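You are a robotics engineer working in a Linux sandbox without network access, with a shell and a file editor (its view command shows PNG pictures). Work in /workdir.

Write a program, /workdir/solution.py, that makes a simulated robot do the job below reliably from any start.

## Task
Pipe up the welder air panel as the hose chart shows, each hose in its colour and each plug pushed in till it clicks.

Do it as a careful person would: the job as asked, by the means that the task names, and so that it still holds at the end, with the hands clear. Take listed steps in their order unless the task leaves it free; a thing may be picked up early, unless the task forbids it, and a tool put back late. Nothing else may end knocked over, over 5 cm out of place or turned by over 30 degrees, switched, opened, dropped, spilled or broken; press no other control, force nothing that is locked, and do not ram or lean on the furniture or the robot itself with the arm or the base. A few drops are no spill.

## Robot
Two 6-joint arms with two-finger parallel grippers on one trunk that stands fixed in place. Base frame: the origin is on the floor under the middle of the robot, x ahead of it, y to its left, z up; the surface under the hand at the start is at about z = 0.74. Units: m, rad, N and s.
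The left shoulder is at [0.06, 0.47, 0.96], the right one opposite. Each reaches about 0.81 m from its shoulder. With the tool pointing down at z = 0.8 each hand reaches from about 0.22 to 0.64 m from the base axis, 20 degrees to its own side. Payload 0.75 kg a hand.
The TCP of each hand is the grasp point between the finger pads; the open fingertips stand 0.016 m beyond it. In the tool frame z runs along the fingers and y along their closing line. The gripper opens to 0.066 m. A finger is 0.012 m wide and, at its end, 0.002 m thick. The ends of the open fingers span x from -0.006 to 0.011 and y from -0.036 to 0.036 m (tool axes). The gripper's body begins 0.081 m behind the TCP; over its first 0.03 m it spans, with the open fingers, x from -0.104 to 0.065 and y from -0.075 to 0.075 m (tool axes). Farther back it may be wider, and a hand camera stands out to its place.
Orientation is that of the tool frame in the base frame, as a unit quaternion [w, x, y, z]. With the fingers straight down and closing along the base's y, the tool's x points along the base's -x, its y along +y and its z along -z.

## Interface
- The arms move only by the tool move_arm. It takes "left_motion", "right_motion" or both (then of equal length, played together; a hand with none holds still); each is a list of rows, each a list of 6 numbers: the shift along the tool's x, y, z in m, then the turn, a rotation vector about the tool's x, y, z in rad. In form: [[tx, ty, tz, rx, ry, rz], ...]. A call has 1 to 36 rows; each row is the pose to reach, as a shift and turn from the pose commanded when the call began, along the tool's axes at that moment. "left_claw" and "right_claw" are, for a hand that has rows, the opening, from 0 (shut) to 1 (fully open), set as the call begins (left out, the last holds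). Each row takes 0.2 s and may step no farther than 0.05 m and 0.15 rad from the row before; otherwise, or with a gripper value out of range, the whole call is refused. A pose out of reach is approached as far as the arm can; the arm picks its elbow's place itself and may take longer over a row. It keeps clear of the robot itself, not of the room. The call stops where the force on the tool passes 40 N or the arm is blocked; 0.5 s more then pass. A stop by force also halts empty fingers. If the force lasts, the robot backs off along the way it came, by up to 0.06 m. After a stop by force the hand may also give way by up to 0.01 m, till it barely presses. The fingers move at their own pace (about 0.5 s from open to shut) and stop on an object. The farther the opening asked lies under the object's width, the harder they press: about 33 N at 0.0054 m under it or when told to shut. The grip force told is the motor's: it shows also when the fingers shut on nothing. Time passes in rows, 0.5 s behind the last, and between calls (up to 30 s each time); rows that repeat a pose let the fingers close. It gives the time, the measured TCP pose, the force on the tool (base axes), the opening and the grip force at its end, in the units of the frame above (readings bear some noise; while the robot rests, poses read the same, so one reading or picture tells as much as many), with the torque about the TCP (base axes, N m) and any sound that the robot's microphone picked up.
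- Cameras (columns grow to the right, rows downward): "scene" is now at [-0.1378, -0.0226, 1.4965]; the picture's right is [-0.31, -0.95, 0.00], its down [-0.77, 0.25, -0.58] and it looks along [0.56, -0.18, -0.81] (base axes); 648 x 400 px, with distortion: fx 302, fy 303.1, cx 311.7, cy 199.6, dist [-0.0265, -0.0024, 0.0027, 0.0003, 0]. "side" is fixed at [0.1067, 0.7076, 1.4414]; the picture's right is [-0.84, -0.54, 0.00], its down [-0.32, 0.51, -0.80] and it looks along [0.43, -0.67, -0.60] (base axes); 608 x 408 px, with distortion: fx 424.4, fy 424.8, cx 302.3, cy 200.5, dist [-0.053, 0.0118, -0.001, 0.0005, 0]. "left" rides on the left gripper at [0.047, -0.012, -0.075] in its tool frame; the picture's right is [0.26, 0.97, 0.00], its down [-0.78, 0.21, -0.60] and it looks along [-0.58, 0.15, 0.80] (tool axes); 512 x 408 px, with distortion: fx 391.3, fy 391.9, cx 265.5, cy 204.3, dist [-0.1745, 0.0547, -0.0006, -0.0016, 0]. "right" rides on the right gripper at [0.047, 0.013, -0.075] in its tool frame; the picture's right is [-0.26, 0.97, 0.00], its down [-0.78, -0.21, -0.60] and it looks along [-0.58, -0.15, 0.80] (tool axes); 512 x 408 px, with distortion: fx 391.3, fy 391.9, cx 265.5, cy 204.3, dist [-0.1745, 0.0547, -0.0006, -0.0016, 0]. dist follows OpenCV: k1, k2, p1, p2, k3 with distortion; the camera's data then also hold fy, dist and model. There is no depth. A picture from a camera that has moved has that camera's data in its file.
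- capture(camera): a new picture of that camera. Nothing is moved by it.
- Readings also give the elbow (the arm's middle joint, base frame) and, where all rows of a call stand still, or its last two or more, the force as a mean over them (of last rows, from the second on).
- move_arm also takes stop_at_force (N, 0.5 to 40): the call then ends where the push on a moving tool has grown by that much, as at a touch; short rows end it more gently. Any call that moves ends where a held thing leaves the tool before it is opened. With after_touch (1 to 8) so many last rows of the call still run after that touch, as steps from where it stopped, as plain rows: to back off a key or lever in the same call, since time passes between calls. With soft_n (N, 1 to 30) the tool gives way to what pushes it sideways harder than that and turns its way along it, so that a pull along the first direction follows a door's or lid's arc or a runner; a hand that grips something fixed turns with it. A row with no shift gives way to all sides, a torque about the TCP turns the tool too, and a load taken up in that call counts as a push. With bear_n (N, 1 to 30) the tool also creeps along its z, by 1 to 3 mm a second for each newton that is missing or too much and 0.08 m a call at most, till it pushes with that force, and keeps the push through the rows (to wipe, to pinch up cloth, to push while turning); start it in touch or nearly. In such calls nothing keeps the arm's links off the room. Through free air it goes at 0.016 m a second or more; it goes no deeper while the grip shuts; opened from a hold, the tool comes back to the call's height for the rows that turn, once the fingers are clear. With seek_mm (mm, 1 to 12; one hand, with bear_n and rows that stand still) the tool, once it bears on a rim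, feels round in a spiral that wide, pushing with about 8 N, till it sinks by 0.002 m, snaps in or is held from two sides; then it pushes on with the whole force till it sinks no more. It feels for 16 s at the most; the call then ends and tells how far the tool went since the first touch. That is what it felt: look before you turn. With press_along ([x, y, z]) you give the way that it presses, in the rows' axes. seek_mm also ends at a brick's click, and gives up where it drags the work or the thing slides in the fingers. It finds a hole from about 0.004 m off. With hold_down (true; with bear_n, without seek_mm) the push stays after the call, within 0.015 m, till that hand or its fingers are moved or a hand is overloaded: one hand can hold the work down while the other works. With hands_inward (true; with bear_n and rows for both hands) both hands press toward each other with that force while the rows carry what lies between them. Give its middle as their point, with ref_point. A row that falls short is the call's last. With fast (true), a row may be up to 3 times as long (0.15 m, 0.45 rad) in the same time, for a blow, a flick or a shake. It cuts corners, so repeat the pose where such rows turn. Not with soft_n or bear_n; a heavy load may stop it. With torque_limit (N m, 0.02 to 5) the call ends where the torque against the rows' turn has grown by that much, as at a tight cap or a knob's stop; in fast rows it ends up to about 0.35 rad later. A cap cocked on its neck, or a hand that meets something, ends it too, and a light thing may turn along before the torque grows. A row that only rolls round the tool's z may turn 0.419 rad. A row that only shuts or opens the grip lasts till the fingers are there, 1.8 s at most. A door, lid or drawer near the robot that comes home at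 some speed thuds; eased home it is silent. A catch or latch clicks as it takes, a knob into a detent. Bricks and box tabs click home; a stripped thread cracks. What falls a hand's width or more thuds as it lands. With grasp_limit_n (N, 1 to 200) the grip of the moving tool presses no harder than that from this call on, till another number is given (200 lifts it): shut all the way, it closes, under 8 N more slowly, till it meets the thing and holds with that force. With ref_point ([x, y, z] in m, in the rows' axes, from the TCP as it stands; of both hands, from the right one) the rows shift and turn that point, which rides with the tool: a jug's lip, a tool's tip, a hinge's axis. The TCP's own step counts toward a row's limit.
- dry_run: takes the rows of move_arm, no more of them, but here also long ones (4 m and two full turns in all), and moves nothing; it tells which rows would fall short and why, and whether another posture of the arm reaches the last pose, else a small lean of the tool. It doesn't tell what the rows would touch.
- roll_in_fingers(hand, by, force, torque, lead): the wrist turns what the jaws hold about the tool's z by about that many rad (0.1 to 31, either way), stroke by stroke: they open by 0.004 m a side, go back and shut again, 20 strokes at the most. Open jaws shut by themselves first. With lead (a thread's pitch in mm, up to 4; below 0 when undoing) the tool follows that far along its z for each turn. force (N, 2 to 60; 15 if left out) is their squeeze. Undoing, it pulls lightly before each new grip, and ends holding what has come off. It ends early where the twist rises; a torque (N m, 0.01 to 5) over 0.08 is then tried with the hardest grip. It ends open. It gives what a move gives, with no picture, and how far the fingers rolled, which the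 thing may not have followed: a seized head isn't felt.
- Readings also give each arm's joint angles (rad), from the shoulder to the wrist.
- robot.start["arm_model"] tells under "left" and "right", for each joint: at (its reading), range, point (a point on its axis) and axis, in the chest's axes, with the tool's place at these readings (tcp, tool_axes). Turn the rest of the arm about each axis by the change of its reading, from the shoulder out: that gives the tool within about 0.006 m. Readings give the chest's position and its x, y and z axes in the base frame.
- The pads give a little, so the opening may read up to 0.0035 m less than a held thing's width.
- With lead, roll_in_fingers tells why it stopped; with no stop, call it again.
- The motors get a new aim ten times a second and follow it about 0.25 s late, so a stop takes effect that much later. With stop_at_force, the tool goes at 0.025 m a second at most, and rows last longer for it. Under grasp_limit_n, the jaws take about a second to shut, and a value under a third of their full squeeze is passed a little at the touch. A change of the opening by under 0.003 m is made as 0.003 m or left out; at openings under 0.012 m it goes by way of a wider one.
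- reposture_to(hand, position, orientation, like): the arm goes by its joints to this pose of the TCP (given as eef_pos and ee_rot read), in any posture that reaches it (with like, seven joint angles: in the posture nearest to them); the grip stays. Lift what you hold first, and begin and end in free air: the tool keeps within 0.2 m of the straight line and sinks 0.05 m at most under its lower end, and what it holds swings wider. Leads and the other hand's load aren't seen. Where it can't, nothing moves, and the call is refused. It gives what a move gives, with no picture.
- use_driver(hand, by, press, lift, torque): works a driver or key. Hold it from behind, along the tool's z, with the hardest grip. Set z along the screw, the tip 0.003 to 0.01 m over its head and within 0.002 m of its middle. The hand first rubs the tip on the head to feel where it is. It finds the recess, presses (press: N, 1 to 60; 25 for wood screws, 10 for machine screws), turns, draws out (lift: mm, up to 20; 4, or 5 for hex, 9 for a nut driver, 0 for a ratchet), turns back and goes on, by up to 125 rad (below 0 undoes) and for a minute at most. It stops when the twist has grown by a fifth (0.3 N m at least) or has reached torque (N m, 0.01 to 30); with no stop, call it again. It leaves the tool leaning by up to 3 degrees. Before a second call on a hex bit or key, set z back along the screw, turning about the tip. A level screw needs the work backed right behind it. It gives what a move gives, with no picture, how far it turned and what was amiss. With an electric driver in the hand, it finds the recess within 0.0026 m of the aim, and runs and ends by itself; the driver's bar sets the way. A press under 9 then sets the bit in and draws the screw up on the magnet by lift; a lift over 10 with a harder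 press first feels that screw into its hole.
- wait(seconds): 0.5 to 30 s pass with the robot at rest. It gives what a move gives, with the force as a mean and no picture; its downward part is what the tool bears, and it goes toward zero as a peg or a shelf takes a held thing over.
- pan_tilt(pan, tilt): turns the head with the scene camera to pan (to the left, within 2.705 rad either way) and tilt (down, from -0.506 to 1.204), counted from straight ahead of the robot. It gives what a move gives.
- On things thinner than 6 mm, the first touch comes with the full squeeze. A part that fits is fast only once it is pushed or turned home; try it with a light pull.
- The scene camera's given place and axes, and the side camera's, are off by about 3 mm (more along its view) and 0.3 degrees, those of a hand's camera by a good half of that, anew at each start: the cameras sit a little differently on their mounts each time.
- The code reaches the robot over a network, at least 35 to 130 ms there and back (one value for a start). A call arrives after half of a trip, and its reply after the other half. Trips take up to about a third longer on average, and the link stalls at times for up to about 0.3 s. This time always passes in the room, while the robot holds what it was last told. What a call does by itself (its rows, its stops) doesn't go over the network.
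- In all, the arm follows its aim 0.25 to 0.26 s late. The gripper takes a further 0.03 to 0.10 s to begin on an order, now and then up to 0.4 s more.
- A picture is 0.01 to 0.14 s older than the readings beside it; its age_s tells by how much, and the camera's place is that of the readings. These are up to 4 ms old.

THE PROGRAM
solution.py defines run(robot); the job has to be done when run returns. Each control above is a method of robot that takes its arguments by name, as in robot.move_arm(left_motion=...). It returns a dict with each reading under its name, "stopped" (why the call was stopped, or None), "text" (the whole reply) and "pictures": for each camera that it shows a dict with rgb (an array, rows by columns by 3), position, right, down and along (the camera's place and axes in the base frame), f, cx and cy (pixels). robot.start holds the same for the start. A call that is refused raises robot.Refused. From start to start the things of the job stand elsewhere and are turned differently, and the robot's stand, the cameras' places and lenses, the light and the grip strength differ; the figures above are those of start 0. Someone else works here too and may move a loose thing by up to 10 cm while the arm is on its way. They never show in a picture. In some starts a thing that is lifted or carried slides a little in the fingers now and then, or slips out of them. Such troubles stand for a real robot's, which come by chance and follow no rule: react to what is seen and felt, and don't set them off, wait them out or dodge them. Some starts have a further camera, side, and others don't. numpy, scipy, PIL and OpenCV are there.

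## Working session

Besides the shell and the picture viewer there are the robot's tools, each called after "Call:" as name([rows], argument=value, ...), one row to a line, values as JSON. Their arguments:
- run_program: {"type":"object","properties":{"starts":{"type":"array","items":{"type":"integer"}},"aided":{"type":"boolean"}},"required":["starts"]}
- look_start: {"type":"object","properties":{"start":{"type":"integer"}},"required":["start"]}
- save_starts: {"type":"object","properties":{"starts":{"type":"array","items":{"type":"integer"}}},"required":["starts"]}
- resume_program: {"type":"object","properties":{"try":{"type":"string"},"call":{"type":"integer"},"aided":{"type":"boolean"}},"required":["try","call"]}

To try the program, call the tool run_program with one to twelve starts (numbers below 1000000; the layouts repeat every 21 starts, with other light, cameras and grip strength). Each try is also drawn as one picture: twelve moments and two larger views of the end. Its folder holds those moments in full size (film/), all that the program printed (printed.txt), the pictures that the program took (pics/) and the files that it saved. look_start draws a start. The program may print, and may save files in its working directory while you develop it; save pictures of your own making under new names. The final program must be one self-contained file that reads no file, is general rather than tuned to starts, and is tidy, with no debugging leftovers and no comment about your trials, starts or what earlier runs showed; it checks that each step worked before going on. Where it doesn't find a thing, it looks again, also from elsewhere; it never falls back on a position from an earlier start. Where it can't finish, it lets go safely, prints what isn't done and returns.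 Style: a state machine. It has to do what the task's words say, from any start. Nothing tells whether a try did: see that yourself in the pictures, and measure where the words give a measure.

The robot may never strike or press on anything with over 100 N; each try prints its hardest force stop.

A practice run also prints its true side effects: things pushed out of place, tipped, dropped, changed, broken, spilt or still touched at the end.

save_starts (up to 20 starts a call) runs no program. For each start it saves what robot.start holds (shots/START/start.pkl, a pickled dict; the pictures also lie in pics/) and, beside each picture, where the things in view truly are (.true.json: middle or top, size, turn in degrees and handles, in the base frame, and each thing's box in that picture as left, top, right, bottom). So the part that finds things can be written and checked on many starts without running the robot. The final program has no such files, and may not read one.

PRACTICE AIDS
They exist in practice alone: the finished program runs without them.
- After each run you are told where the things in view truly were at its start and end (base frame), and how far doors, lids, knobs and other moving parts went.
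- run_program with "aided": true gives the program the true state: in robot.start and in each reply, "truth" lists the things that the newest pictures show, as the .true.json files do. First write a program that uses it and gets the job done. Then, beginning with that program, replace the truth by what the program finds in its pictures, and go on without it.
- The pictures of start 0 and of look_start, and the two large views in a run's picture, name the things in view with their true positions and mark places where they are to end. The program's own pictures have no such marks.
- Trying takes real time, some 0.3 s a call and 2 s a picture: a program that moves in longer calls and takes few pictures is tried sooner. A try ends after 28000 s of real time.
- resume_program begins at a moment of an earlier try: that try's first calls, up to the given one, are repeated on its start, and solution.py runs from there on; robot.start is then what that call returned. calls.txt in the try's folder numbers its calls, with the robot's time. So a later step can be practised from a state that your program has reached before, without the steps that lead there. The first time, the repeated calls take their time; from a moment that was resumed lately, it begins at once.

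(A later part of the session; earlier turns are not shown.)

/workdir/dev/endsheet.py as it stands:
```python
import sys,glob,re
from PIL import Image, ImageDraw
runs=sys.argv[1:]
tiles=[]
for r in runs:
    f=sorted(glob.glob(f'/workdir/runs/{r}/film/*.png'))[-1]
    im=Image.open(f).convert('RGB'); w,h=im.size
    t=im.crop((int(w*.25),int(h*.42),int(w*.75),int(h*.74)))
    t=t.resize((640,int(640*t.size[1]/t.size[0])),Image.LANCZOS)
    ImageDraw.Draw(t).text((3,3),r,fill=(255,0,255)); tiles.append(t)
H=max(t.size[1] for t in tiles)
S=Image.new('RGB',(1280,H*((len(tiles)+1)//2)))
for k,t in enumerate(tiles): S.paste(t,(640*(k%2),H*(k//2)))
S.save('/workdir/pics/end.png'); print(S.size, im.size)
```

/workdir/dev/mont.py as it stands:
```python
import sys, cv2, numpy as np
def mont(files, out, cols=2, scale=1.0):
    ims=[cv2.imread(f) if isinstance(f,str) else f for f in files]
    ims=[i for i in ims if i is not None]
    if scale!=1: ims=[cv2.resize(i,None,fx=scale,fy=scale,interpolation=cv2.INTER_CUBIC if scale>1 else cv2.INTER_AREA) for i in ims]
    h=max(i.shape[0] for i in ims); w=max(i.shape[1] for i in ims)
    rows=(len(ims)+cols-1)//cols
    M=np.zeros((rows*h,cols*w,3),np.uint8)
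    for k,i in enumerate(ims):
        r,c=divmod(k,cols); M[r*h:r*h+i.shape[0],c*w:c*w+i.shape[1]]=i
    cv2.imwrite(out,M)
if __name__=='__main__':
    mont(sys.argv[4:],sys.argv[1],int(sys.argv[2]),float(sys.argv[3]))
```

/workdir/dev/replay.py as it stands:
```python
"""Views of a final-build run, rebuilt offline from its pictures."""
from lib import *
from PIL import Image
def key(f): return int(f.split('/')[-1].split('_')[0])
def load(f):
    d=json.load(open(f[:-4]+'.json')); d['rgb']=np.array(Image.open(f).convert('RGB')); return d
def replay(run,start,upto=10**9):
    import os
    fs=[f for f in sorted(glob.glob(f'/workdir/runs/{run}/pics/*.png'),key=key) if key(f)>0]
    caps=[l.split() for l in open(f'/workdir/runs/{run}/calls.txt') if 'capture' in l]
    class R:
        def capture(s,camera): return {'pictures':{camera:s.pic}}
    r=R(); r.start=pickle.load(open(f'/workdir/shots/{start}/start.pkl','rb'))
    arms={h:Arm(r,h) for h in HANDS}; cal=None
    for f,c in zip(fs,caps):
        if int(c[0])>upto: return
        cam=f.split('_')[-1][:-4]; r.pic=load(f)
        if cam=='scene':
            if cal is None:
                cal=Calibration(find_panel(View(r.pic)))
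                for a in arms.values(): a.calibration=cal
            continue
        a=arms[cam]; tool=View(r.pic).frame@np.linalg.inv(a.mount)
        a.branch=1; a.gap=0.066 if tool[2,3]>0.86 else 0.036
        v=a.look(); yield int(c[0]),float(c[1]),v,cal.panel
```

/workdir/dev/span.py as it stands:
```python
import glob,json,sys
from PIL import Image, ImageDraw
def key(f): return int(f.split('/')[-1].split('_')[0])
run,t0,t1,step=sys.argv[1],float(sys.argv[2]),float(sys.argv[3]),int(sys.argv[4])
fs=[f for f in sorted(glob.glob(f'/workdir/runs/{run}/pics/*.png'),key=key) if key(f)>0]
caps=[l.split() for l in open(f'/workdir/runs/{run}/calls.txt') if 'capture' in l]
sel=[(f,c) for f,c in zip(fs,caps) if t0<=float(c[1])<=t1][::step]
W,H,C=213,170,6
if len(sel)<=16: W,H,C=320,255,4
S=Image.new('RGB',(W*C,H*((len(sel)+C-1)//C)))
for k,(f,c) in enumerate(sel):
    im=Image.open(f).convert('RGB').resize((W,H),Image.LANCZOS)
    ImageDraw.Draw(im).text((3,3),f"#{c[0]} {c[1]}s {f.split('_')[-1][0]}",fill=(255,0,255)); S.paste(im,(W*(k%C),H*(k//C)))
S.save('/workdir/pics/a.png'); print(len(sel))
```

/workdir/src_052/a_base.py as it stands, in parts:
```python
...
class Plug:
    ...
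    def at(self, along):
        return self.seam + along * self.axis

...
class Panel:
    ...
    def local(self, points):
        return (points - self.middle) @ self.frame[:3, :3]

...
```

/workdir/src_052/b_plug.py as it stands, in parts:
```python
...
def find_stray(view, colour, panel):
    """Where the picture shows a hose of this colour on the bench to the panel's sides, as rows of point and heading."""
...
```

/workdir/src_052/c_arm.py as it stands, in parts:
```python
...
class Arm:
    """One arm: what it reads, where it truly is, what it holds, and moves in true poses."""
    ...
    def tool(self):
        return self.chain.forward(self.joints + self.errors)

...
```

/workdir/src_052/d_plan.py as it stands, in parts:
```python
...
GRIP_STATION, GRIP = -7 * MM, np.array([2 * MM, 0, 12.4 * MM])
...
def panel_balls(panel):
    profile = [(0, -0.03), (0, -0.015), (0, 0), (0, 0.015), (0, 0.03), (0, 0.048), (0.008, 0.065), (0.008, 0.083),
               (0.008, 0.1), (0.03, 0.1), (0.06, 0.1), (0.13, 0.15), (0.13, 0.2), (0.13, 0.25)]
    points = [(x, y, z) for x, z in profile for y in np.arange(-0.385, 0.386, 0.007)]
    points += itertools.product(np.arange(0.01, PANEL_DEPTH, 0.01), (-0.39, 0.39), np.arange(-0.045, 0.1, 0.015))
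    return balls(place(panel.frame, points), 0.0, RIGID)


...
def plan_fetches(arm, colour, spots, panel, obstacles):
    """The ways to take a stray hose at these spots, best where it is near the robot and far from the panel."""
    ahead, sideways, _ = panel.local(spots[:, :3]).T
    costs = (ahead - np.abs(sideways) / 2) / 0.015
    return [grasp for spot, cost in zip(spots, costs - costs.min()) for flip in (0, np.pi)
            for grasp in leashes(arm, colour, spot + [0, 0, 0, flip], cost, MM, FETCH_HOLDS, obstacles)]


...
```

Call:
run_program(starts=[221,223,225,230,232,234,235,237,241,245,247,348])

```text
start 221: the program ran to its end; ended at 1292 s after 915 calls; force stops 9, the hardest at 40 N; side effects: none; picture: runs/052_start221/film.png
truly, at the start (base frame, m): blue air hose middle [0.286, 0.197, 0.744]; blue hose plug middle [0.378, 0.264, 0.748], turned -66.0 degrees; blue hose plug middle [0.397, 0.22, 0.748], turned -66.0 degrees; red air hose middle [0.299, 0.345, 0.744]; red hose plug middle [0.41, 0.367, 0.748], turned -91.0 degrees; red hose plug middle [0.409, 0.319, 0.748], turned -91.0 degrees; yellow air hose middle [0.398, 0.202, 0.752]; yellow hose plug middle [0.503, 0.162, 0.748], turned -123.0 degrees; yellow hose plug middle [0.476, 0.122, 0.748], turned -123.0 degrees; black air hose middle [0.316, -0.028, 0.744]; black hose plug middle [0.431, -0.021, 0.748], turned -98.0 degrees; black hose plug middle [0.421, -0.068, 0.748], turned -98.0 degrees; green air hose middle [0.285, 0.049, 0.744]; green hose plug middle [0.394, 0.078, 0.748], turned -87.0 degrees; green hose plug middle [0.398, 0.03, 0.748], turned -89.0 degrees; yellow air hose middle [0.359, -0.28, 0.744]
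truly, at the end (base frame, m): blue air hose middle [0.443, 0.283, 0.776]; blue hose plug middle [0.539, 0.213, 0.79], turned -91.0 degrees; blue hose plug middle [0.539, 0.351, 0.79], turned -89.0 degrees; red air hose middle [0.429, 0.273, 0.775]; red hose plug middle [0.538, 0.309, 0.79], turned -90.0 degrees; red hose plug middle [0.539, 0.255, 0.79], turned -90.0 degrees; yellow air hose middle [0.449, 0.094, 0.785]; yellow hose plug middle [0.538, 0.17, 0.79], turned 91.0 degrees; yellow hose plug middle [0.539, 0.021, 0.79], turned 89.0 degrees; black air hose middle [0.43, 0.091, 0.771]; black hose plug middle [0.538, 0.117, 0.79], turned -90.0 degrees; black hose plug middle [0.539, 0.063, 0.79], turned -90.0 degrees; green air hose middle [0.431, -0.068, 0.777]; green hose plug middle [0.539, -0.117, 0.79], turned 90.0 degrees; green hose plug middle [0.539, -0.021, 0.79], turned 91.0 degrees; yellow air hose middle [0.44, -0.115, 0.782]
grasp, yellow plug for port 5: the fingers closed to 9.0 mm
grasp, yellow plug for port 5: the fingers closed to 8.3 mm
grasp, yellow plug for port 5: the fingers closed to 4.8 mm
grasp, yellow plug for port 5: the fingers closed to 8.7 mm
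grasp, blue plug for port 1: the fingers closed to 0.0 mm

start 223: the program ran to its end; ended at 1162 s after 862 calls; force stops 4, the hardest at 40 N; side effects: none; picture: runs/052_start223/film.png
truly, at the start (base frame, m): blue air hose middle [0.374, 0.169, 0.744]; blue hose plug middle [0.487, 0.175, 0.748], turned -99.0 degrees; blue hose plug middle [0.48, 0.128, 0.748], turned -99.0 degrees; red air hose middle [0.344, 0.274, 0.744]; red hose plug middle [0.452, 0.309, 0.748], turned -85.0 degrees; red hose plug middle [0.457, 0.261, 0.748], turned -85.0 degrees; yellow air hose middle [0.348, 0.043, 0.744]; yellow hose plug middle [0.457, 0.072, 0.748], turned -87.0 degrees; yellow hose plug middle [0.46, 0.025, 0.748], turned -87.0 degrees; black air hose middle [0.394, -0.144, 0.744]; black hose plug middle [0.507, -0.129, 0.748], turned -95.0 degrees; black hose plug middle [0.503, -0.177, 0.748], turned -95.0 degrees; green air hose middle [0.288, -0.055, 0.744]; green hose plug middle [0.394, -0.015, 0.748], turned -82.0 degrees; green hose plug middle [0.401, -0.063, 0.748], turned -82.0 degrees; yellow air hose middle [0.328, -0.372, 0.744]
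truly, at the end (base frame, m): blue air hose middle [0.443, 0.181, 0.784]; blue hose plug middle [0.539, 0.25, 0.79], turned 91.0 degrees; blue hose plug middle [0.539, 0.113, 0.79], turned 90.0 degrees; red air hose middle [0.429, 0.181, 0.775]; red hose plug middle [0.539, 0.209, 0.79], turned -90.0 degrees; red hose plug middle [0.539, 0.155, 0.79], turned -90.0 degrees; yellow air hose middle [0.445, -0.004, 0.781]; yellow hose plug middle [0.538, -0.079, 0.79], turned -92.0 degrees; yellow hose plug middle [0.538, 0.07, 0.79], turned -89.0 degrees; black air hose middle [0.429, -0.019, 0.779]; black hose plug middle [0.539, -0.037, 0.789], turned 90.0 degrees; black hose plug middle [0.538, 0.017, 0.79], turned 90.0 degrees; green air hose middle [0.436, -0.172, 0.785]; green hose plug middle [0.538, -0.217, 0.79], turned -90.0 degrees; green hose plug middle [0.538, -0.122, 0.79], turned -89.0 degrees; yellow air hose middle [0.441, -0.217, 0.773]

start 225: the program ran to its end; ended at 886 s after 666 calls; force stops 3, the hardest at 40 N; side effects: none; picture: runs/052_start225/film.png
truly, at the start (base frame, m): blue air hose middle [0.34, 0.217, 0.744]; blue hose plug middle [0.441, 0.267, 0.748], turned -77.0 degrees; blue hose plug middle [0.455, 0.222, 0.748], turned -76.0 degrees; red air hose middle [0.387, 0.337, 0.744]; red hose plug middle [0.481, 0.4, 0.748], turned -68.0 degrees; red hose plug middle [0.499, 0.356, 0.748], turned -68.0 degrees; yellow air hose middle [0.332, 0.132, 0.744]; yellow hose plug middle [0.44, 0.173, 0.748], turned -81.0 degrees; yellow hose plug middle [0.443, 0.125, 0.748], turned -81.0 degrees; black air hose middle [0.341, -0.083, 0.747]; black hose plug middle [0.449, -0.055, 0.748], turned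 111.0 degrees; black hose plug middle [0.446, -0.093, 0.75], turned 74.0 degrees; green air hose middle [0.356, -0.003, 0.744]; green hose plug middle [0.449, 0.057, 0.748], turned -72.0 degrees; green hose plug middle [0.471, 0.013, 0.748], turned -70.0 degrees; yellow air hose middle [0.379, -0.296, 0.744]
truly, at the end (base frame, m): blue air hose middle [0.443, 0.283, 0.781]; blue hose plug middle [0.539, 0.213, 0.79], turned -91.0 degrees; blue hose plug middle [0.538, 0.351, 0.79], turned -90.0 degrees; red air hose middle [0.43, 0.282, 0.769]; red hose plug middle [0.538, 0.309, 0.79], turned -90.0 degrees; red hose plug middle [0.539, 0.255, 0.79], turned -90.0 degrees; yellow air hose middle [0.436, 0.094, 0.767]; yellow hose plug middle [0.537, 0.171, 0.79], turned -89.0 degrees; yellow hose plug middle [0.539, 0.021, 0.79], turned -91.0 degrees; black air hose middle [0.459, 0.139, 0.782]; black hose plug middle [0.538, 0.063, 0.79], turned 88.0 degrees; black hose plug middle [0.538, 0.117, 0.79], turned 90.0 degrees; green air hose middle [0.437, -0.071, 0.774]; green hose plug middle [0.538, -0.022, 0.79], turned 92.0 degrees; green hose plug middle [0.538, -0.117, 0.79], turned 89.0 degrees; yellow air hose middle [0.439, -0.114, 0.789]

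start 230: the program ran to its end; ended at 1023 s after 720 calls; force stops 5, the hardest at 40 N; side effects: none; picture: runs/052_start230/film.png
truly, at the start (base frame, m): blue air hose middle [0.352, 0.183, 0.744]; blue hose plug middle [0.455, 0.227, 0.748], turned -77.0 degrees; blue hose plug middle [0.467, 0.183, 0.748], turned -81.0 degrees; red air hose middle [0.277, 0.243, 0.744]; red hose plug middle [0.369, 0.313, 0.748], turned -64.0 degrees; red hose plug middle [0.386, 0.267, 0.748], turned -64.0 degrees; yellow air hose middle [0.321, 0.11, 0.744]; yellow hose plug middle [0.431, 0.134, 0.748], turned -91.0 degrees; yellow hose plug middle [0.431, 0.086, 0.748], turned -91.0 degrees; black air hose middle [0.306, -0.129, 0.744]; black hose plug middle [0.41, -0.084, 0.748], turned -79.0 degrees; black hose plug middle [0.42, -0.131, 0.748], turned -79.0 degrees; green air hose middle [0.306, -0.005, 0.744]; green hose plug middle [0.415, 0.026, 0.748], turned -86.0 degrees; green hose plug middle [0.418, -0.022, 0.748], turned -86.0 degrees; yellow air hose middle [0.321, -0.277, 0.746]
truly, at the end (base frame, m): blue air hose middle [0.443, 0.234, 0.784]; blue hose plug middle [0.538, 0.301, 0.79], turned 90.0 degrees; blue hose plug middle [0.539, 0.163, 0.79], turned 89.0 degrees; red air hose middle [0.429, 0.231, 0.773]; red hose plug middle [0.539, 0.259, 0.79], turned -90.0 degrees; red hose plug middle [0.538, 0.205, 0.79], turned -90.0 degrees; yellow air hose middle [0.435, 0.045, 0.772]; yellow hose plug middle [0.539, 0.121, 0.79], turned -89.0 degrees; yellow hose plug middle [0.539, -0.029, 0.79], turned -91.0 degrees; black air hose middle [0.433, 0.044, 0.776]; black hose plug middle [0.539, 0.013, 0.79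], turned -90.0 degrees; black hose plug middle [0.539, 0.066, 0.79], turned -88.0 degrees; green air hose middle [0.431, -0.119, 0.77]; green hose plug middle [0.538, -0.071, 0.79], turned -89.0 degrees; green hose plug middle [0.539, -0.167, 0.79], turned -89.0 degrees; yellow air hose middle [0.44, -0.165, 0.777]
carry, green plug for port 9: the plug has slipped from the fingers

start 232: the program ran to its end; ended at 1084 s after 801 calls; force stops 0; side effects: none; picture: runs/052_start232/film.png
truly, at the start (base frame, m): blue air hose middle [0.313, 0.268, 0.744]; blue hose plug middle [0.426, 0.26, 0.748], turned -106.0 degrees; blue hose plug middle [0.413, 0.214, 0.748], turned -106.0 degrees; red air hose middle [0.357, 0.376, 0.744]; red hose plug middle [0.463, 0.418, 0.748], turned -81.0 degrees; red hose plug middle [0.47, 0.37, 0.748], turned -81.0 degrees; yellow air hose middle [0.354, 0.138, 0.744]; yellow hose plug middle [0.464, 0.163, 0.748], turned -90.0 degrees; yellow hose plug middle [0.464, 0.115, 0.748], turned -90.0 degrees; black air hose middle [0.312, -0.058, 0.744]; black hose plug middle [0.419, -0.021, 0.748], turned -83.0 degrees; black hose plug middle [0.425, -0.068, 0.748], turned -83.0 degrees; green air hose middle [0.346, 0.037, 0.744]; green hose plug middle [0.453, 0.074, 0.748], turned -83.0 degrees; green hose plug middle [0.458, 0.027, 0.748], turned -83.0 degrees; yellow air hose middle [0.296, -0.276, 0.744]
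truly, at the end (base frame, m): blue air hose middle [0.442, 0.282, 0.781]; blue hose plug middle [0.539, 0.213, 0.79], turned -91.0 degrees; blue hose plug middle [0.538, 0.35, 0.79], turned -89.0 degrees; red air hose middle [0.431, 0.28, 0.77]; red hose plug middle [0.539, 0.309, 0.79], turned -90.0 degrees; red hose plug middle [0.539, 0.255, 0.79], turned -90.0 degrees; yellow air hose middle [0.447, 0.095, 0.782]; yellow hose plug middle [0.539, 0.021, 0.79], turned -91.0 degrees; yellow hose plug middle [0.539, 0.171, 0.79], turned -89.0 degrees; black air hose middle [0.43, 0.091, 0.769]; black hose plug middle [0.539, 0.117, 0.79], turned -90.0 degrees; black hose plug middle [0.538, 0.063, 0.79], turned -90.0 degrees; green air hose middle [0.431, -0.068, 0.774]; green hose plug middle [0.539, -0.117, 0.79], turned 90.0 degrees; green hose plug middle [0.539, -0.021, 0.79], turned 90.0 degrees; yellow air hose middle [0.44, -0.115, 0.781]
grasp, yellow plug for port 12: the fingers closed to 4.4 mm

start 234: the program ran to its end; ended at 1511 s after 1055 calls; force stops 2, the hardest at 40 N; side effects: none; picture: runs/052_start234/film.png
truly, at the start (base frame, m): blue air hose middle [0.349, 0.272, 0.744]; blue hose plug middle [0.462, 0.258, 0.748], turned -109.0 degrees; blue hose plug middle [0.447, 0.213, 0.748], turned -109.0 degrees; red air hose middle [0.386, 0.437, 0.744]; red hose plug middle [0.496, 0.411, 0.748], turned -116.0 degrees; red hose plug middle [0.476, 0.368, 0.748], turned -116.0 degrees; yellow air hose middle [0.304, 0.117, 0.744]; yellow hose plug middle [0.41, 0.156, 0.748], turned -82.0 degrees; yellow hose plug middle [0.416, 0.109, 0.748], turned -82.0 degrees; black air hose middle [0.361, -0.022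, 0.747]; black hose plug middle [0.473, -0.021, 0.748], turned -104.0 degrees; black hose plug middle [0.461, -0.068, 0.748], turned -104.0 degrees; green air hose middle [0.38, 0.101, 0.747]; green hose plug middle [0.49, 0.11, 0.748], turned -95.0 degrees; green hose plug middle [0.486, 0.062, 0.748], turned -95.0 degrees; yellow air hose middle [0.3, -0.203, 0.744]
truly, at the end (base frame, m): blue air hose middle [0.443, 0.283, 0.777]; blue hose plug middle [0.539, 0.213, 0.79], turned -90.0 degrees; blue hose plug middle [0.539, 0.351, 0.79], turned -89.0 degrees; red air hose middle [0.429, 0.273, 0.776]; red hose plug middle [0.539, 0.309, 0.79], turned -90.0 degrees; red hose plug middle [0.538, 0.255, 0.79], turned -90.0 degrees; yellow air hose middle [0.462, 0.085, 0.782]; yellow hose plug middle [0.538, 0.021, 0.79], turned 89.0 degrees; yellow hose plug middle [0.539, 0.171, 0.79], turned 91.0 degrees; black air hose middle [0.433, 0.091, 0.77]; black hose plug middle [0.538, 0.063, 0.79], turned 90.0 degrees; black hose plug middle [0.537, 0.117, 0.79], turned 90.0 degrees; green air hose middle [0.432, -0.06, 0.775]; green hose plug middle [0.539, -0.021, 0.79], turned -90.0 degrees; green hose plug middle [0.539, -0.117, 0.79], turned -91.0 degrees; yellow air hose middle [0.44, -0.117, 0.779]
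plan, black plug for port 6: there is no room for the fingers
plan, black plug for port 6: there is no room for the fingers
grasp, black plug for port 6: the fingers closed to 0.0 mm

start 235: the program ran to its end; ended at 1459 s after 1019 calls; force stops 6, the hardest at 40 N; side effects: none; picture: runs/052_start235/film.png
truly, at the start (base frame, m): blue air hose middle [0.329, 0.33, 0.744]; blue hose plug middle [0.436, 0.371, 0.748], turned -81.0 degrees; blue hose plug middle [0.443, 0.323, 0.748], turned -81.0 degrees; red air hose middle [0.343, 0.455, 0.744]; red hose plug middle [0.453, 0.482, 0.748], turned -88.0 degrees; red hose plug middle [0.455, 0.434, 0.748], turned -88.0 degrees; yellow air hose middle [0.289, 0.261, 0.744]; yellow hose plug middle [0.402, 0.264, 0.748], turned -101.0 degrees; yellow hose plug middle [0.392, 0.218, 0.748], turned -100.0 degrees; black air hose middle [0.309, 0.066, 0.744]; black hose plug middle [0.419, 0.092, 0.748], turned -89.0 degrees; black hose plug middle [0.42, 0.044, 0.748], turned -89.0 degrees; green air hose middle [0.394, 0.183, 0.745]; green hose plug middle [0.473, 0.263, 0.748], turned -91.0 degrees; green hose plug middle [0.47, 0.214, 0.748], turned -93.0 degrees; yellow air hose middle [0.305, -0.153, 0.744]
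truly, at the end (base frame, m): blue air hose middle [0.443, 0.381, 0.782]; blue hose plug middle [0.539, 0.313, 0.79], turned -91.0 degrees; blue hose plug middle [0.539, 0.45, 0.79], turned -89.0 degrees; red air hose middle [0.43, 0.38, 0.77]; red hose plug middle [0.538, 0.409, 0.79], turned -90.0 degrees; red hose plug middle [0.538, 0.355, 0.79], turned -90.0 degrees; yellow air hose middle [0.447, 0.196, 0.781]; yellow hose plug middle [0.538, 0.121, 0.79], turned -91.0 degrees; yellow hose plug middle [0.538, 0.27, 0.79], turned -89.0 degrees; black air hose middle [0.431, 0.189, 0.768]; black hose plug middle [0.539, 0.217, 0.79], turned -90.0 degrees; black hose plug middle [0.539, 0.163, 0.79], turned -90.0 degrees; green air hose middle [0.455, -0.013, 0.771]; green hose plug middle [0.539, 0.079, 0.79], turned -90.0 degrees; green hose plug middle [0.539, -0.017, 0.79], turned -91.0 degrees; yellow air hose middle [0.44, -0.016, 0.78]
carry, green plug for port 9: the plug has slipped from the fingers
grasp, green plug for port 9: the fingers closed to 0.0 mm

start 237: the program ran to its end; ended at 1553 s after 1173 calls; force stops 11, the hardest at 40 N; side effects: none; picture: runs/052_start237/film.png
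truly, at the start (base frame, m): blue air hose middle [0.324, 0.179, 0.744]; blue hose plug middle [0.435, 0.201, 0.748], turned -91.0 degrees; blue hose plug middle [0.435, 0.153, 0.748], turned -91.0 degrees; red air hose middle [0.283, 0.332, 0.744]; red hose plug middle [0.396, 0.32, 0.748], turned -108.0 degrees; red hose plug middle [0.381, 0.275, 0.748], turned -108.0 degrees; yellow air hose middle [0.397, 0.081, 0.744]; yellow hose plug middle [0.508, 0.104, 0.748], turned -91.0 degrees; yellow hose plug middle [0.507, 0.056, 0.748], turned -91.0 degrees; black air hose middle [0.388, -0.097, 0.744]; black hose plug middle [0.501, -0.082, 0.748], turned -95.0 degrees; black hose plug middle [0.497, -0.13, 0.748], turned -95.0 degrees; green air hose middle [0.302, 0.002, 0.744]; green hose plug middle [0.415, 0.002, 0.748], turned -102.0 degrees; green hose plug middle [0.405, -0.045, 0.748], turned -102.0 degrees; yellow air hose middle [0.307, -0.292, 0.747]
truly, at the end (base frame, m): blue air hose middle [0.443, 0.232, 0.781]; blue hose plug middle [0.538, 0.164, 0.79], turned -92.0 degrees; blue hose plug middle [0.539, 0.301, 0.79], turned -89.0 degrees; red air hose middle [0.43, 0.23, 0.77]; red hose plug middle [0.538, 0.259, 0.79], turned -90.0 degrees; red hose plug middle [0.539, 0.205, 0.79], turned -90.0 degrees; yellow air hose middle [0.447, 0.045, 0.782]; yellow hose plug middle [0.539, -0.029, 0.79], turned -90.0 degrees; yellow hose plug middle [0.539, 0.121, 0.79], turned -89.0 degrees; black air hose middle [0.434, 0.041, 0.77]; black hose plug middle [0.539, 0.013, 0.79], turned -90.0 degrees; black hose plug middle [0.538, 0.066, 0.79], turned -88.0 degrees; green air hose middle [0.43, -0.118, 0.775]; green hose plug middle [0.539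, -0.167, 0.79], turned 90.0 degrees; green hose plug middle [0.538, -0.071, 0.79], turned 90.0 degrees; yellow air hose middle [0.44, -0.165, 0.781]
seek, red plug for port 16: the plug was not found
seek, red plug for port 13: the plug was not found
seek, red plug for port 13: the plug was not found
seek, red plug for port 16: the plug was not found
seek, red plug for port 13: the plug was not found
seek, red plug for port 16: the plug was not found
seek, red plug for port 13: the plug was not found
seek, red plug for port 16: the plug was not found
seek, red plug for port 13: the plug was not found
seek, red plug for port 16: the plug was not found
seek, red plug for port 13: the plug was not found
seek, red plug for port 16: the plug was not found
seek, red plug for port 16: the plug was not found
Not done: the red plug for port 16 is not plugged in.
Not done: the red plug for port 13 is not plugged in.

start 241: the program ran to its end; ended at 1123 s after 806 calls; force stops 2, the hardest at 40 N; side effects: none; picture: runs/052_start241/film.png
truly, at the start (base frame, m): blue air hose middle [0.312, 0.276, 0.749]; blue hose plug middle [0.419, 0.293, 0.749], turned 106.0 degrees; blue hose plug middle [0.414, 0.238, 0.748], turned 64.0 degrees; red air hose middle [0.268, 0.319, 0.744]; red hose plug middle [0.369, 0.367, 0.748], turned -77.0 degrees; red hose plug middle [0.382, 0.321, 0.748], turned -77.0 degrees; yellow air hose middle [0.34, 0.202, 0.744]; yellow hose plug middle [0.448, 0.169, 0.748], turned -120.0 degrees; yellow hose plug middle [0.424, 0.127, 0.748], turned -118.0 degrees; black air hose middle [0.392, -0.045, 0.744]; black hose plug middle [0.503, -0.025, 0.748], turned -92.0 degrees; black hose plug middle [0.501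, -0.073, 0.748], turned -92.0 degrees; green air hose middle [0.349, 0.031, 0.744]; green hose plug middle [0.453, 0.077, 0.748], turned -78.0 degrees; green hose plug middle [0.463, 0.03, 0.748], turned -78.0 degrees; yellow air hose middle [0.319, -0.185, 0.752]
truly, at the end (base frame, m): blue air hose middle [0.443, 0.282, 0.781]; blue hose plug middle [0.538, 0.213, 0.79], turned -90.0 degrees; blue hose plug middle [0.538, 0.351, 0.79], turned -89.0 degrees; red air hose middle [0.43, 0.282, 0.77]; red hose plug middle [0.539, 0.309, 0.79], turned -90.0 degrees; red hose plug middle [0.538, 0.255, 0.79], turned -90.0 degrees; yellow air hose middle [0.447, 0.095, 0.786]; yellow hose plug middle [0.539, 0.171, 0.79], turned 91.0 degrees; yellow hose plug middle [0.539, 0.022, 0.79], turned 89.0 degrees; black air hose middle [0.43, 0.089, 0.773]; black hose plug middle [0.539, 0.117, 0.79], turned -90.0 degrees; black hose plug middle [0.539, 0.063, 0.79], turned -90.0 degrees; green air hose middle [0.437, -0.07, 0.781]; green hose plug middle [0.539, -0.117, 0.79], turned -91.0 degrees; green hose plug middle [0.539, -0.021, 0.79], turned -89.0 degrees; yellow air hose middle [0.432, -0.118, 0.776]
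carry, blue plug for port 1: the plug sits badly in the fingers

start 245: the program ran to its end; ended at 872 s after 636 calls; force stops 2, the hardest at 40 N; side effects: none; picture: runs/052_start245/film.png
truly, at the start (base frame, m): blue air hose middle [0.335, 0.166, 0.744]; blue hose plug middle [0.449, 0.18, 0.748], turned -94.0 degrees; blue hose plug middle [0.443, 0.133, 0.748], turned -95.0 degrees; red air hose middle [0.365, 0.256, 0.744]; red hose plug middle [0.456, 0.322, 0.748], turned -67.0 degrees; red hose plug middle [0.477, 0.278, 0.748], turned -66.0 degrees; yellow air hose middle [0.3, 0.079, 0.747]; yellow hose plug middle [0.415, 0.061, 0.748], turned -110.0 degrees; yellow hose plug middle [0.389, 0.012, 0.748], turned -114.0 degrees; black air hose middle [0.288, -0.146, 0.747]; black hose plug middle [0.399, -0.126, 0.748], turned -92.0 degrees; black hose plug middle [0.398, -0.175, 0.748], turned -94.0 degrees; green air hose middle [0.382, 0.024, 0.744]; green hose plug middle [0.494, 0.041, 0.748], turned -94.0 degrees; green hose plug middle [0.492, -0.007, 0.748], turned -93.0 degrees; yellow air hose middle [0.386, -0.382, 0.744]
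truly, at the end (base frame, m): blue air hose middle [0.442, 0.181, 0.782]; blue hose plug middle [0.539, 0.113, 0.79], turned -90.0 degrees; blue hose plug middle [0.538, 0.25, 0.79], turned -89.0 degrees; red air hose middle [0.43, 0.18, 0.77]; red hose plug middle [0.538, 0.209, 0.79], turned -90.0 degrees; red hose plug middle [0.539, 0.155, 0.79], turned -90.0 degrees; yellow air hose middle [0.446, -0.004, 0.785]; yellow hose plug middle [0.538, -0.078, 0.79], turned -92.0 degrees; yellow hose plug middle [0.539, 0.07, 0.79], turned -89.0 degrees; black air hose middle [0.43, -0.009, 0.768]; black hose plug middle [0.538, 0.017, 0.79], turned -89.0 degrees; black hose plug middle [0.538, -0.037, 0.79], turned -90.0 degrees; green air hose middle [0.431, -0.168, 0.772]; green hose plug middle [0.539, -0.121, 0.79], turned -90.0 degrees; green hose plug middle [0.539, -0.217, 0.79], turned -90.0 degrees; yellow air hose middle [0.441, -0.216, 0.779]
plan, red plug for port 16: there is no room for the fingers

start 247: the program ran to its end; ended at 962 s after 711 calls; force stops 0; side effects: none; picture: runs/052_start247/film.png
truly, at the start (base frame, m): blue air hose middle [0.322, 0.262, 0.744]; blue hose plug middle [0.421, 0.314, 0.748], turned -71.0 degrees; blue hose plug middle [0.437, 0.269, 0.748], turned -71.0 degrees; red air hose middle [0.335, 0.497, 0.744]; red hose plug middle [0.445, 0.469, 0.748], turned -117.0 degrees; red hose plug middle [0.423, 0.426, 0.748], turned -117.0 degrees; yellow air hose middle [0.255, 0.207, 0.747]; yellow hose plug middle [0.36, 0.239, 0.75], turned 113.0 degrees; yellow hose plug middle [0.362, 0.214, 0.748], turned 88.0 degrees; black air hose middle [0.289, 0.01, 0.744]; black hose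 plug middle [0.402, 0.021, 0.748], turned -97.0 degrees; black hose plug middle [0.397, -0.027, 0.748], turned -97.0 degrees; green air hose middle [0.324, 0.095, 0.744]; green hose plug middle [0.431, 0.132, 0.748], turned -82.0 degrees; green hose plug middle [0.437, 0.085, 0.748], turned -84.0 degrees; yellow air hose middle [0.26, -0.209, 0.744]
truly, at the end (base frame, m): blue air hose middle [0.393, 0.334, 0.781]; blue hose plug middle [0.489, 0.263, 0.79], turned -91.0 degrees; blue hose plug middle [0.489, 0.401, 0.79], turned -90.0 degrees; red air hose middle [0.38, 0.333, 0.771]; red hose plug middle [0.488, 0.359, 0.79], turned -90.0 degrees; red hose plug middle [0.488, 0.305, 0.79], turned -90.0 degrees; yellow air hose middle [0.384, 0.147, 0.781]; yellow hose plug middle [0.488, 0.071, 0.79], turned 89.0 degrees; yellow hose plug middle [0.489, 0.221, 0.79], turned 91.0 degrees; black air hose middle [0.382, 0.144, 0.784]; black hose plug middle [0.488, 0.167, 0.79], turned 89.0 degrees; black hose plug middle [0.488, 0.113, 0.79], turned 89.0 degrees; green air hose middle [0.38, -0.019, 0.775]; green hose plug middle [0.489, -0.067, 0.79], turned 90.0 degrees; green hose plug middle [0.487, 0.029, 0.79], turned 90.0 degrees; yellow air hose middle [0.39, -0.065, 0.781]
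grasp, blue plug for port 4: the fingers closed to 0.0 mm

start 348: the program ran to its end; ended at 2113 s after 1473 calls; force stops 12, the hardest at 40 N; side effects: none; picture: runs/052_start348/film.png
truly, at the start (base frame, m): blue air hose middle [0.259, 0.105, 0.745]; blue hose plug middle [0.359, 0.162, 0.748], turned -74.0 degrees; blue hose plug middle [0.374, 0.099, 0.748], turned -81.0 degrees; red air hose middle [0.359, 0.263, 0.744]; red hose plug middle [0.47, 0.288, 0.748], turned -89.0 degrees; red hose plug middle [0.471, 0.24, 0.748], turned -89.0 degrees; yellow air hose middle [0.386, 0.097, 0.744]; yellow hose plug middle [0.498, 0.081, 0.748], turned -111.0 degrees; yellow hose plug middle [0.481, 0.036, 0.748], turned -111.0 degrees; black air hose middle [0.296, -0.185, 0.744]; black hose plug middle [0.39, -0.122, 0.748], turned -68.0 degrees; black hose plug middle [0.408, -0.166, 0.748], turned -68.0 degrees; green air hose middle [0.374, -0.085, 0.744]; green hose plug middle [0.481, -0.078, 0.748], turned -88.0 degrees; green hose plug middle [0.483, -0.126, 0.748], turned -89.0 degrees; yellow air hose middle [0.293, -0.345, 0.744]
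truly, at the end (base frame, m): blue air hose middle [0.442, 0.181, 0.78]; blue hose plug middle [0.539, 0.113, 0.79], turned -90.0 degrees; blue hose plug middle [0.538, 0.25, 0.79], turned -89.0 degrees; red air hose middle [0.43, 0.169, 0.779]; red hose plug middle [0.538, 0.155, 0.79], turned 90.0 degrees; red hose plug middle [0.539, 0.209, 0.79], turned 90.0 degrees; yellow air hose middle [0.446, -0.005, 0.788]; yellow hose plug middle [0.539, -0.079, 0.79], turned -93.0 degrees; yellow hose plug middle [0.539, 0.071, 0.79], turned -89.0 degrees; black air hose middle [0.43, -0.009, 0.77]; black hose plug middle [0.538, -0.037, 0.789], turned 89.0 degrees; black hose plug middle [0.538, 0.017, 0.79], turned 90.0 degrees; green air hose middle [0.438, -0.168, 0.78]; green hose plug middle [0.539, -0.217, 0.79], turned -91.0 degrees; green hose plug middle [0.538, -0.122, 0.79], turned -89.0 degrees; yellow air hose middle [0.432, -0.217, 0.772]
push, green plug for port 11: the plug gives way in the fingers
plan, green plug for port 9: there is no room for the fingers
plan, green plug for port 9: there is no room for the fingers
push, green plug for port 9: the plug gives way in the fingers
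grasp, red plug for port 3: the fingers closed to 4.6 mm
grasp, blue plug for port 14: the fingers closed to 19.1 mm
grasp, blue plug for port 15: the fingers closed to 0.0 mm
plan, red plug for port 16: there is no room for the fingers
plan, red plug for port 16: there is no room for the fingers
plan, red plug for port 16: there is no room for the fingers
grasp, red plug for port 13: the fingers closed to 0.0 mm
```

```bash
cd /workdir; python dev/endsheet.py $(cd runs; ls -d 052_*); ls runs/052_start237/film
```

```text
(1280, 1536) (640, 400)
00_0s.png
01_51s.png
02_97s.png
03_168s.png
04_261s.png
05_363s.png
06_553s.png
07_726s.png
08_896s.png
09_1106s.png
10_1296s.png
11_1553s.png
```

View /workdir/runs/052_start237/film.png

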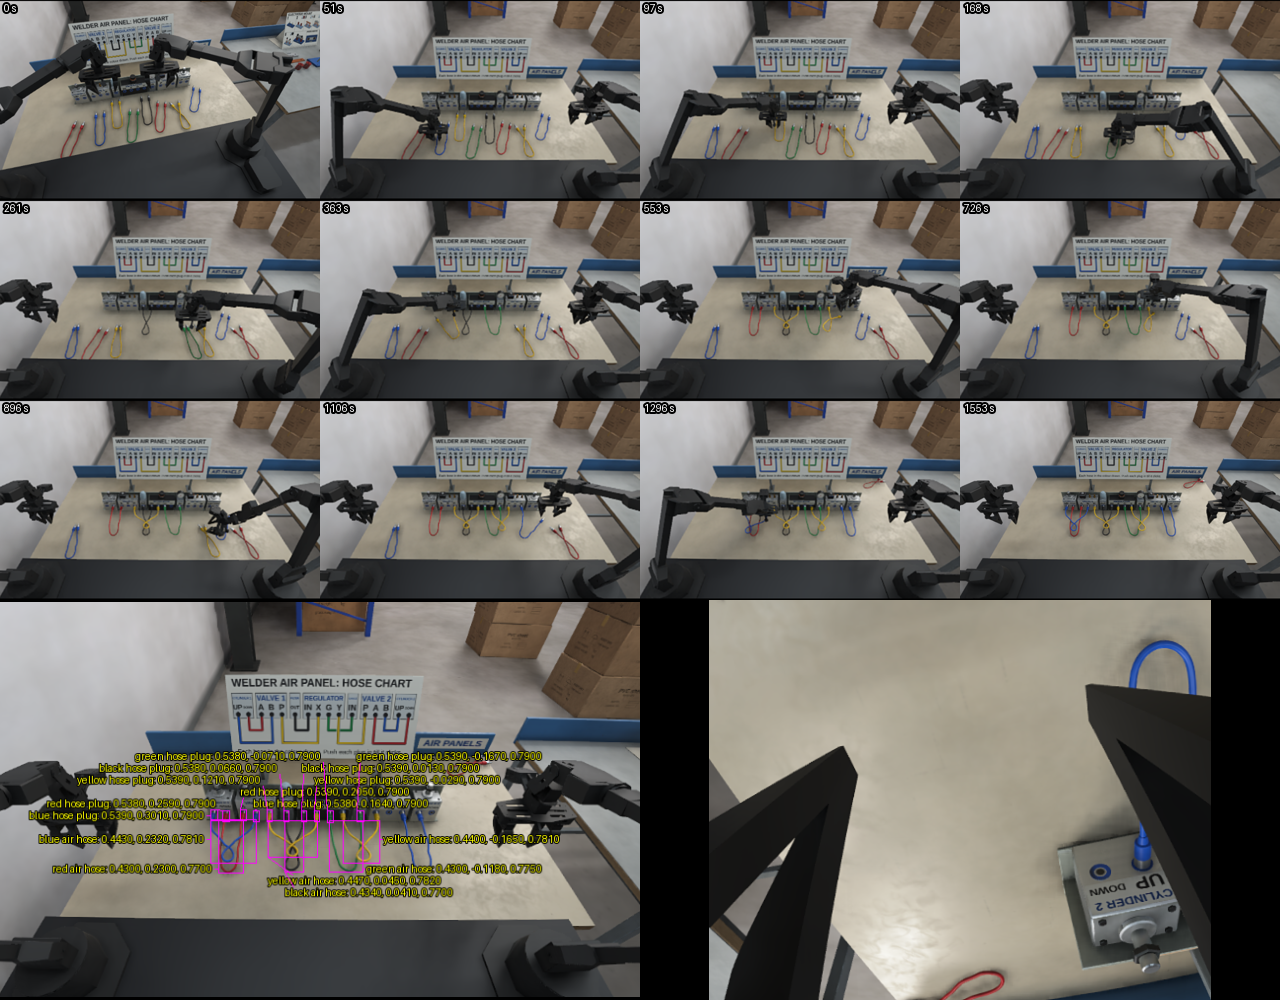

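```bash
cd /workdir; python dev/span.py 052_start237 1100 1290 1
```

```text
21
```

View /workdir/pics/end.png

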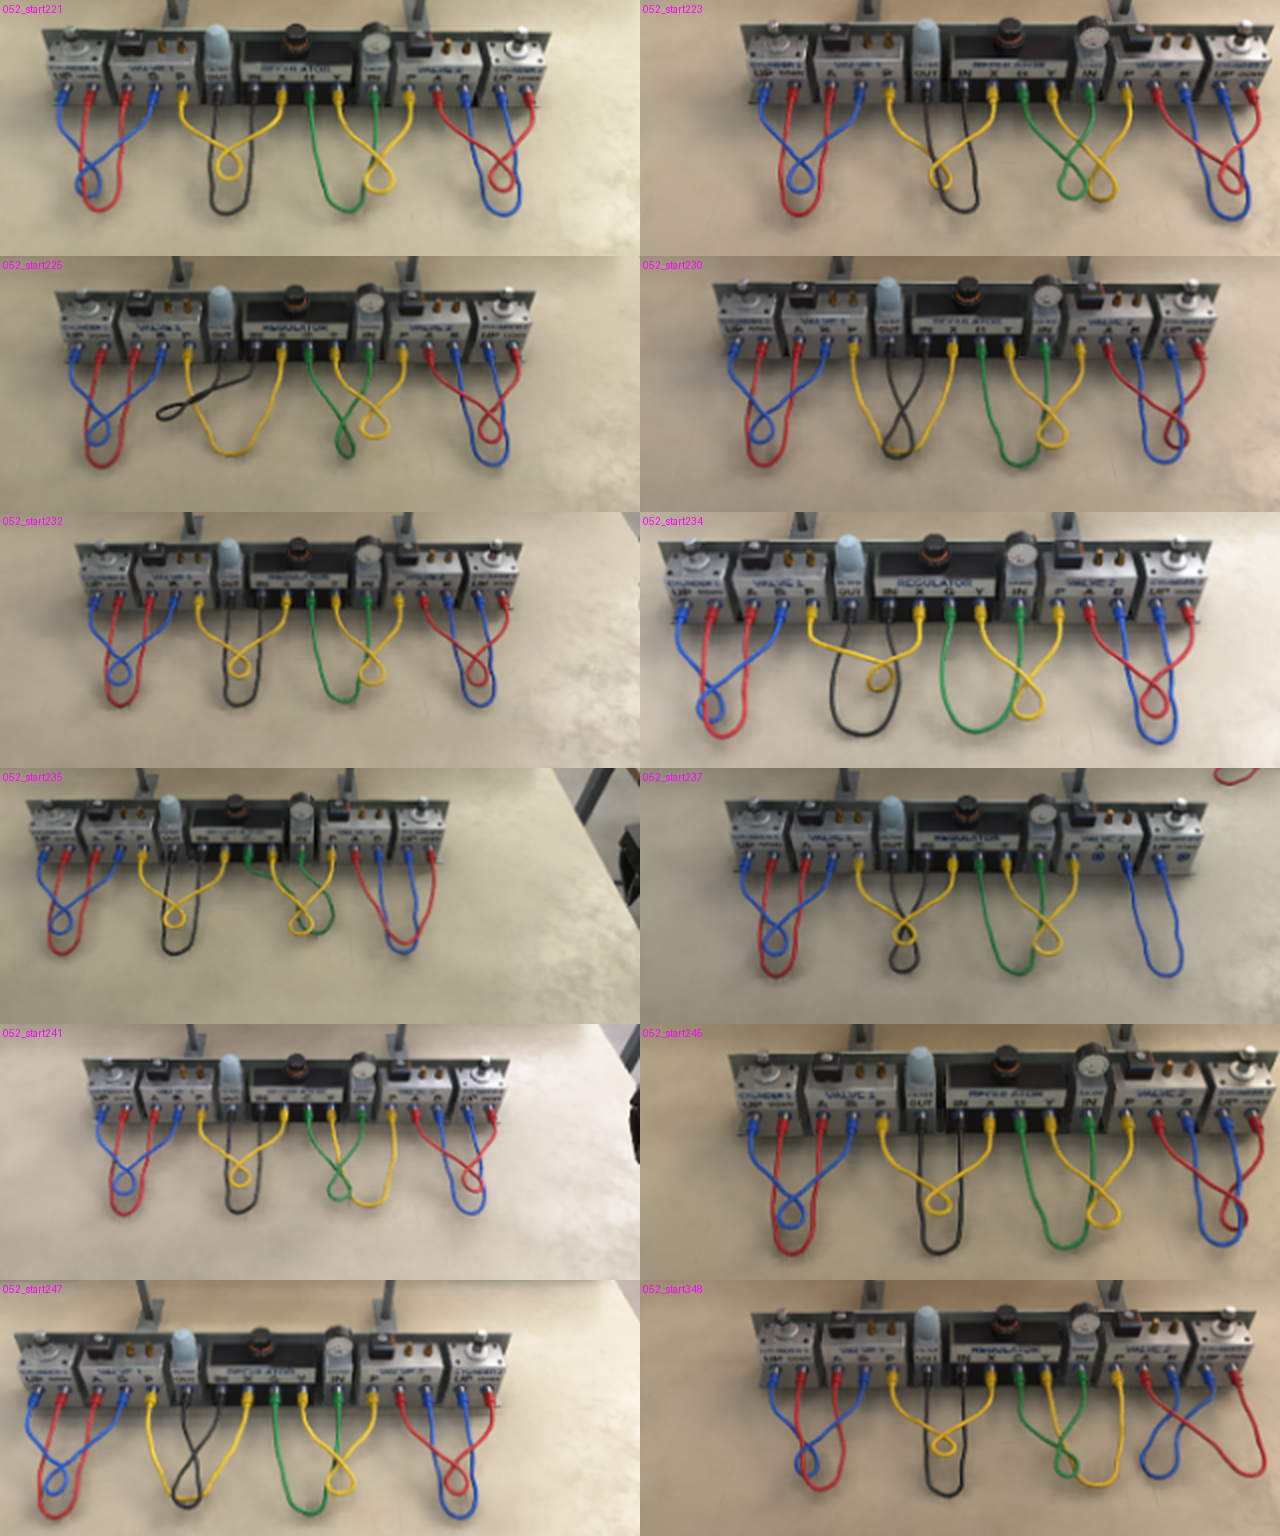

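View /workdir/pics/a.png

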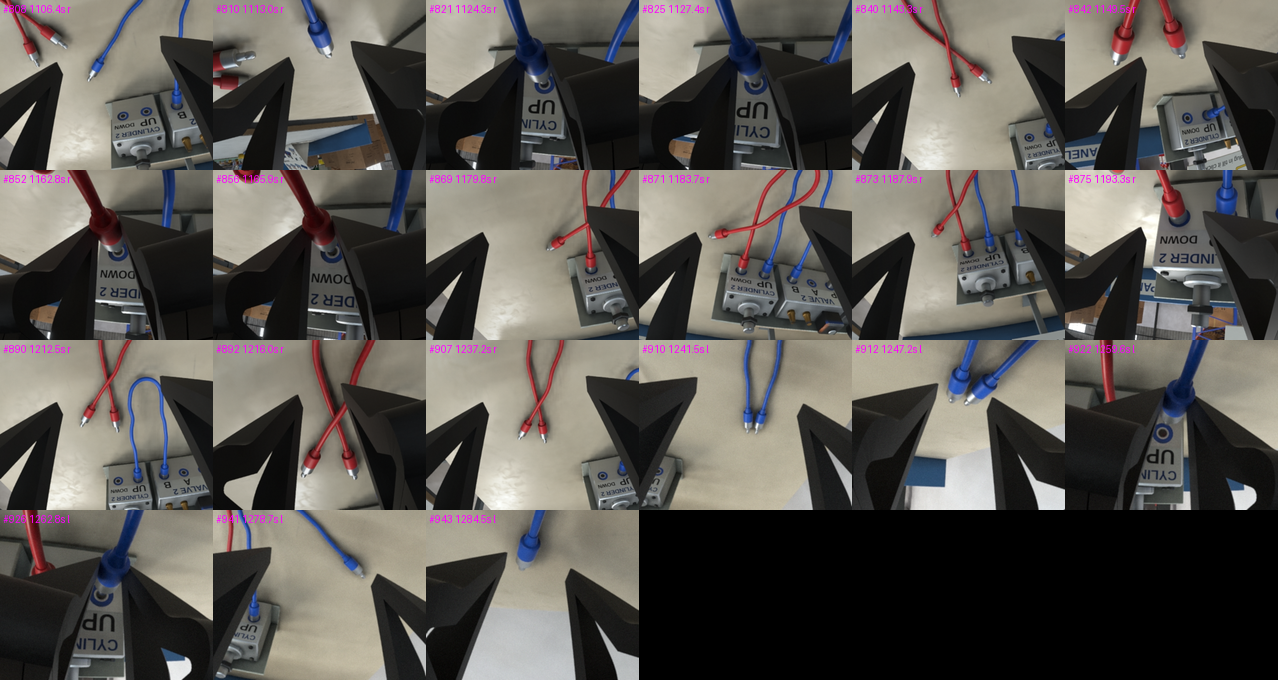

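Call:
save_starts(starts=[237])

```text
shots/237: start.pkl, pics/000_scene.true.json, pics/000_right.true.json, pics/000_left.true.json, pics/000_side.true.json
```

```bash
cd /workdir/dev; python span.py 052_start237 1295 1420 1; cat > x237.py <<'P'
from lib import *
import replay as RP
import sys
RP_arms={}
ini=Arm.__init__
def keep(s,r,h): ini(s,r,h); RP_arms[h]=s
Arm.__init__=keep
keepv=[]
for c,t,v,panel in RP.replay('052_start237',237,1040):
    if t<1295: continue
    sp=find_stray(v,'red',panel)
    print(c,t,len(sp),v.tool[:3,3].round(2))
    if len(sp):
        loc=panel.local(sp[:,:3]); print('   ',[(int(a*1000),int(b*1000),int(np.degrees(y))) for (a,b,_),y in zip(loc,sp[:,3])])
        keepv.append((c,sp,panel))
        if len(keepv)<4:
            gs=plan_fetches(RP_arms['right'],'red',sp,panel,panel_balls(panel)); g=min(gs,key=lambda g:g.cost); print('   best',g.cost,g.tilt,g.skew,g.target.at(GRIP_STATION))
pickle.dump((keepv,RP_arms['right'].calibration.state),open('x237.pkl','wb'))
P
time python x237.py
```

```text
39
953 1296.1 0 [0.48 0.16 0.8 ]
957 1299.0 0 [0.51 0.16 0.8 ]
974 1319.2 0 [ 0.33 -0.48  0.91]
976 1321.1 0 [ 0.3  -0.47  0.91]
978 1323.9 5 [ 0.31 -0.5   0.91]
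    [(256, -508, 24), (246, -543, 119), (258, -566, 119), (242, -532, 96), (244, -516, 59)]
   best inf 0 0 [ 0.8077 -0.5592  0.7482]
980 1326.0 5 [ 0.34 -0.58  0.93]
    [(258, -502, 24), (242, -522, 84), (246, -538, 119), (256, -557, 119), (246, -510, 59)]
   best inf 0 0 [ 0.8097 -0.5532  0.7482]
982 1328.3 4 [ 0.51 -0.59  0.93]
    [(248, -541, 119), (256, -557, 119), (242, -520, 84), (252, -504, 36)]
   best inf 0 0 [ 0.7996 -0.5932  0.7482]
985 1332.2 0 [0.35 0.44 0.93]
987 1334.3 0 [0.52 0.44 0.92]
990 1338.3 0 [ 0.32 -0.49  0.91]
992 1340.2 1 [ 0.29 -0.48  0.91]
    [(246, -510, 48)]
994 1342.5 5 [ 0.35 -0.55  0.93]
    [(254, -566, 119), (243, -545, 119), (258, -506, 12), (246, -512, 48), (238, -527, 84)]
996 1344.8 4 [ 0.51 -0.57  0.93]
    [(248, -541, 119), (256, -557, 119), (248, -508, 48), (242, -522, 84)]
999 1348.6 0 [0.34 0.45 0.93]
1001 1350.8 0 [0.51 0.47 0.92]
1004 1355.2 3 [ 0.35 -0.45  0.91]
    [(254, -559, 119), (246, -543, 119), (242, -522, 72)]
1006 1357.6 5 [ 0.34 -0.58  0.93]
    [(258, -562, 119), (254, -504, 36), (244, -535, 119), (244, -514, 59), (250, -547, 119)]
1008 1359.9 4 [ 0.51 -0.58  0.93]
    [(256, -557, 119), (248, -541, 119), (248, -508, 48), (242, -525, 96)]
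1011 1363.8 0 [0.35 0.45 0.93]
1013 1365.9 0 [0.51 0.46 0.92]
1016 1370.0 0 [ 0.33 -0.49  0.91]
1018 1371.8 0 [ 0.3  -0.48  0.91]
1020 1375.0 4 [ 0.31 -0.5   0.91]
    [(248, -545, 119), (258, -566, 119), (258, -508, 24), (244, -522, 72)]
1022 1376.7 5 [ 0.34 -0.57  0.93]
    [(256, -558, 119), (250, -545, 119), (256, -504, 24), (246, -512, 59), (244, -534, 108)]
1024 1379.1 4 [ 0.52 -0.54  0.93]
    [(256, -560, 119), (248, -544, 119), (244, -532, 108), (248, -510, 48)]
1027 1383.0 0 [0.35 0.44 0.93]
1029 1385.2 0 [0.51 0.48 0.93]
1032 1389.0 0 [ 0.32 -0.5   0.91]
1034 1390.9 0 [ 0.3  -0.49  0.91]
1036 1393.9 6 [ 0.3  -0.51  0.91]
    [(258, -506, 12), (246, -545, 119), (252, -558, 119), (240, -529, 96), (246, -512, 48), (258, -570, 132)]
1038 1395.7 5 [ 0.34 -0.58  0.93]
    [(256, -502, 24), (256, -557, 119), (245, -539, 119), (244, -512, 59), (242, -527, 96)]
1040 1398.0 4 [ 0.52 -0.54  0.93]
    [(254, -558, 119), (246, -541, 119), (242, -518, 72), (254, -504, 24)]
real	0m20.363s
user	0m19.199s
sys	0m0.397s
```

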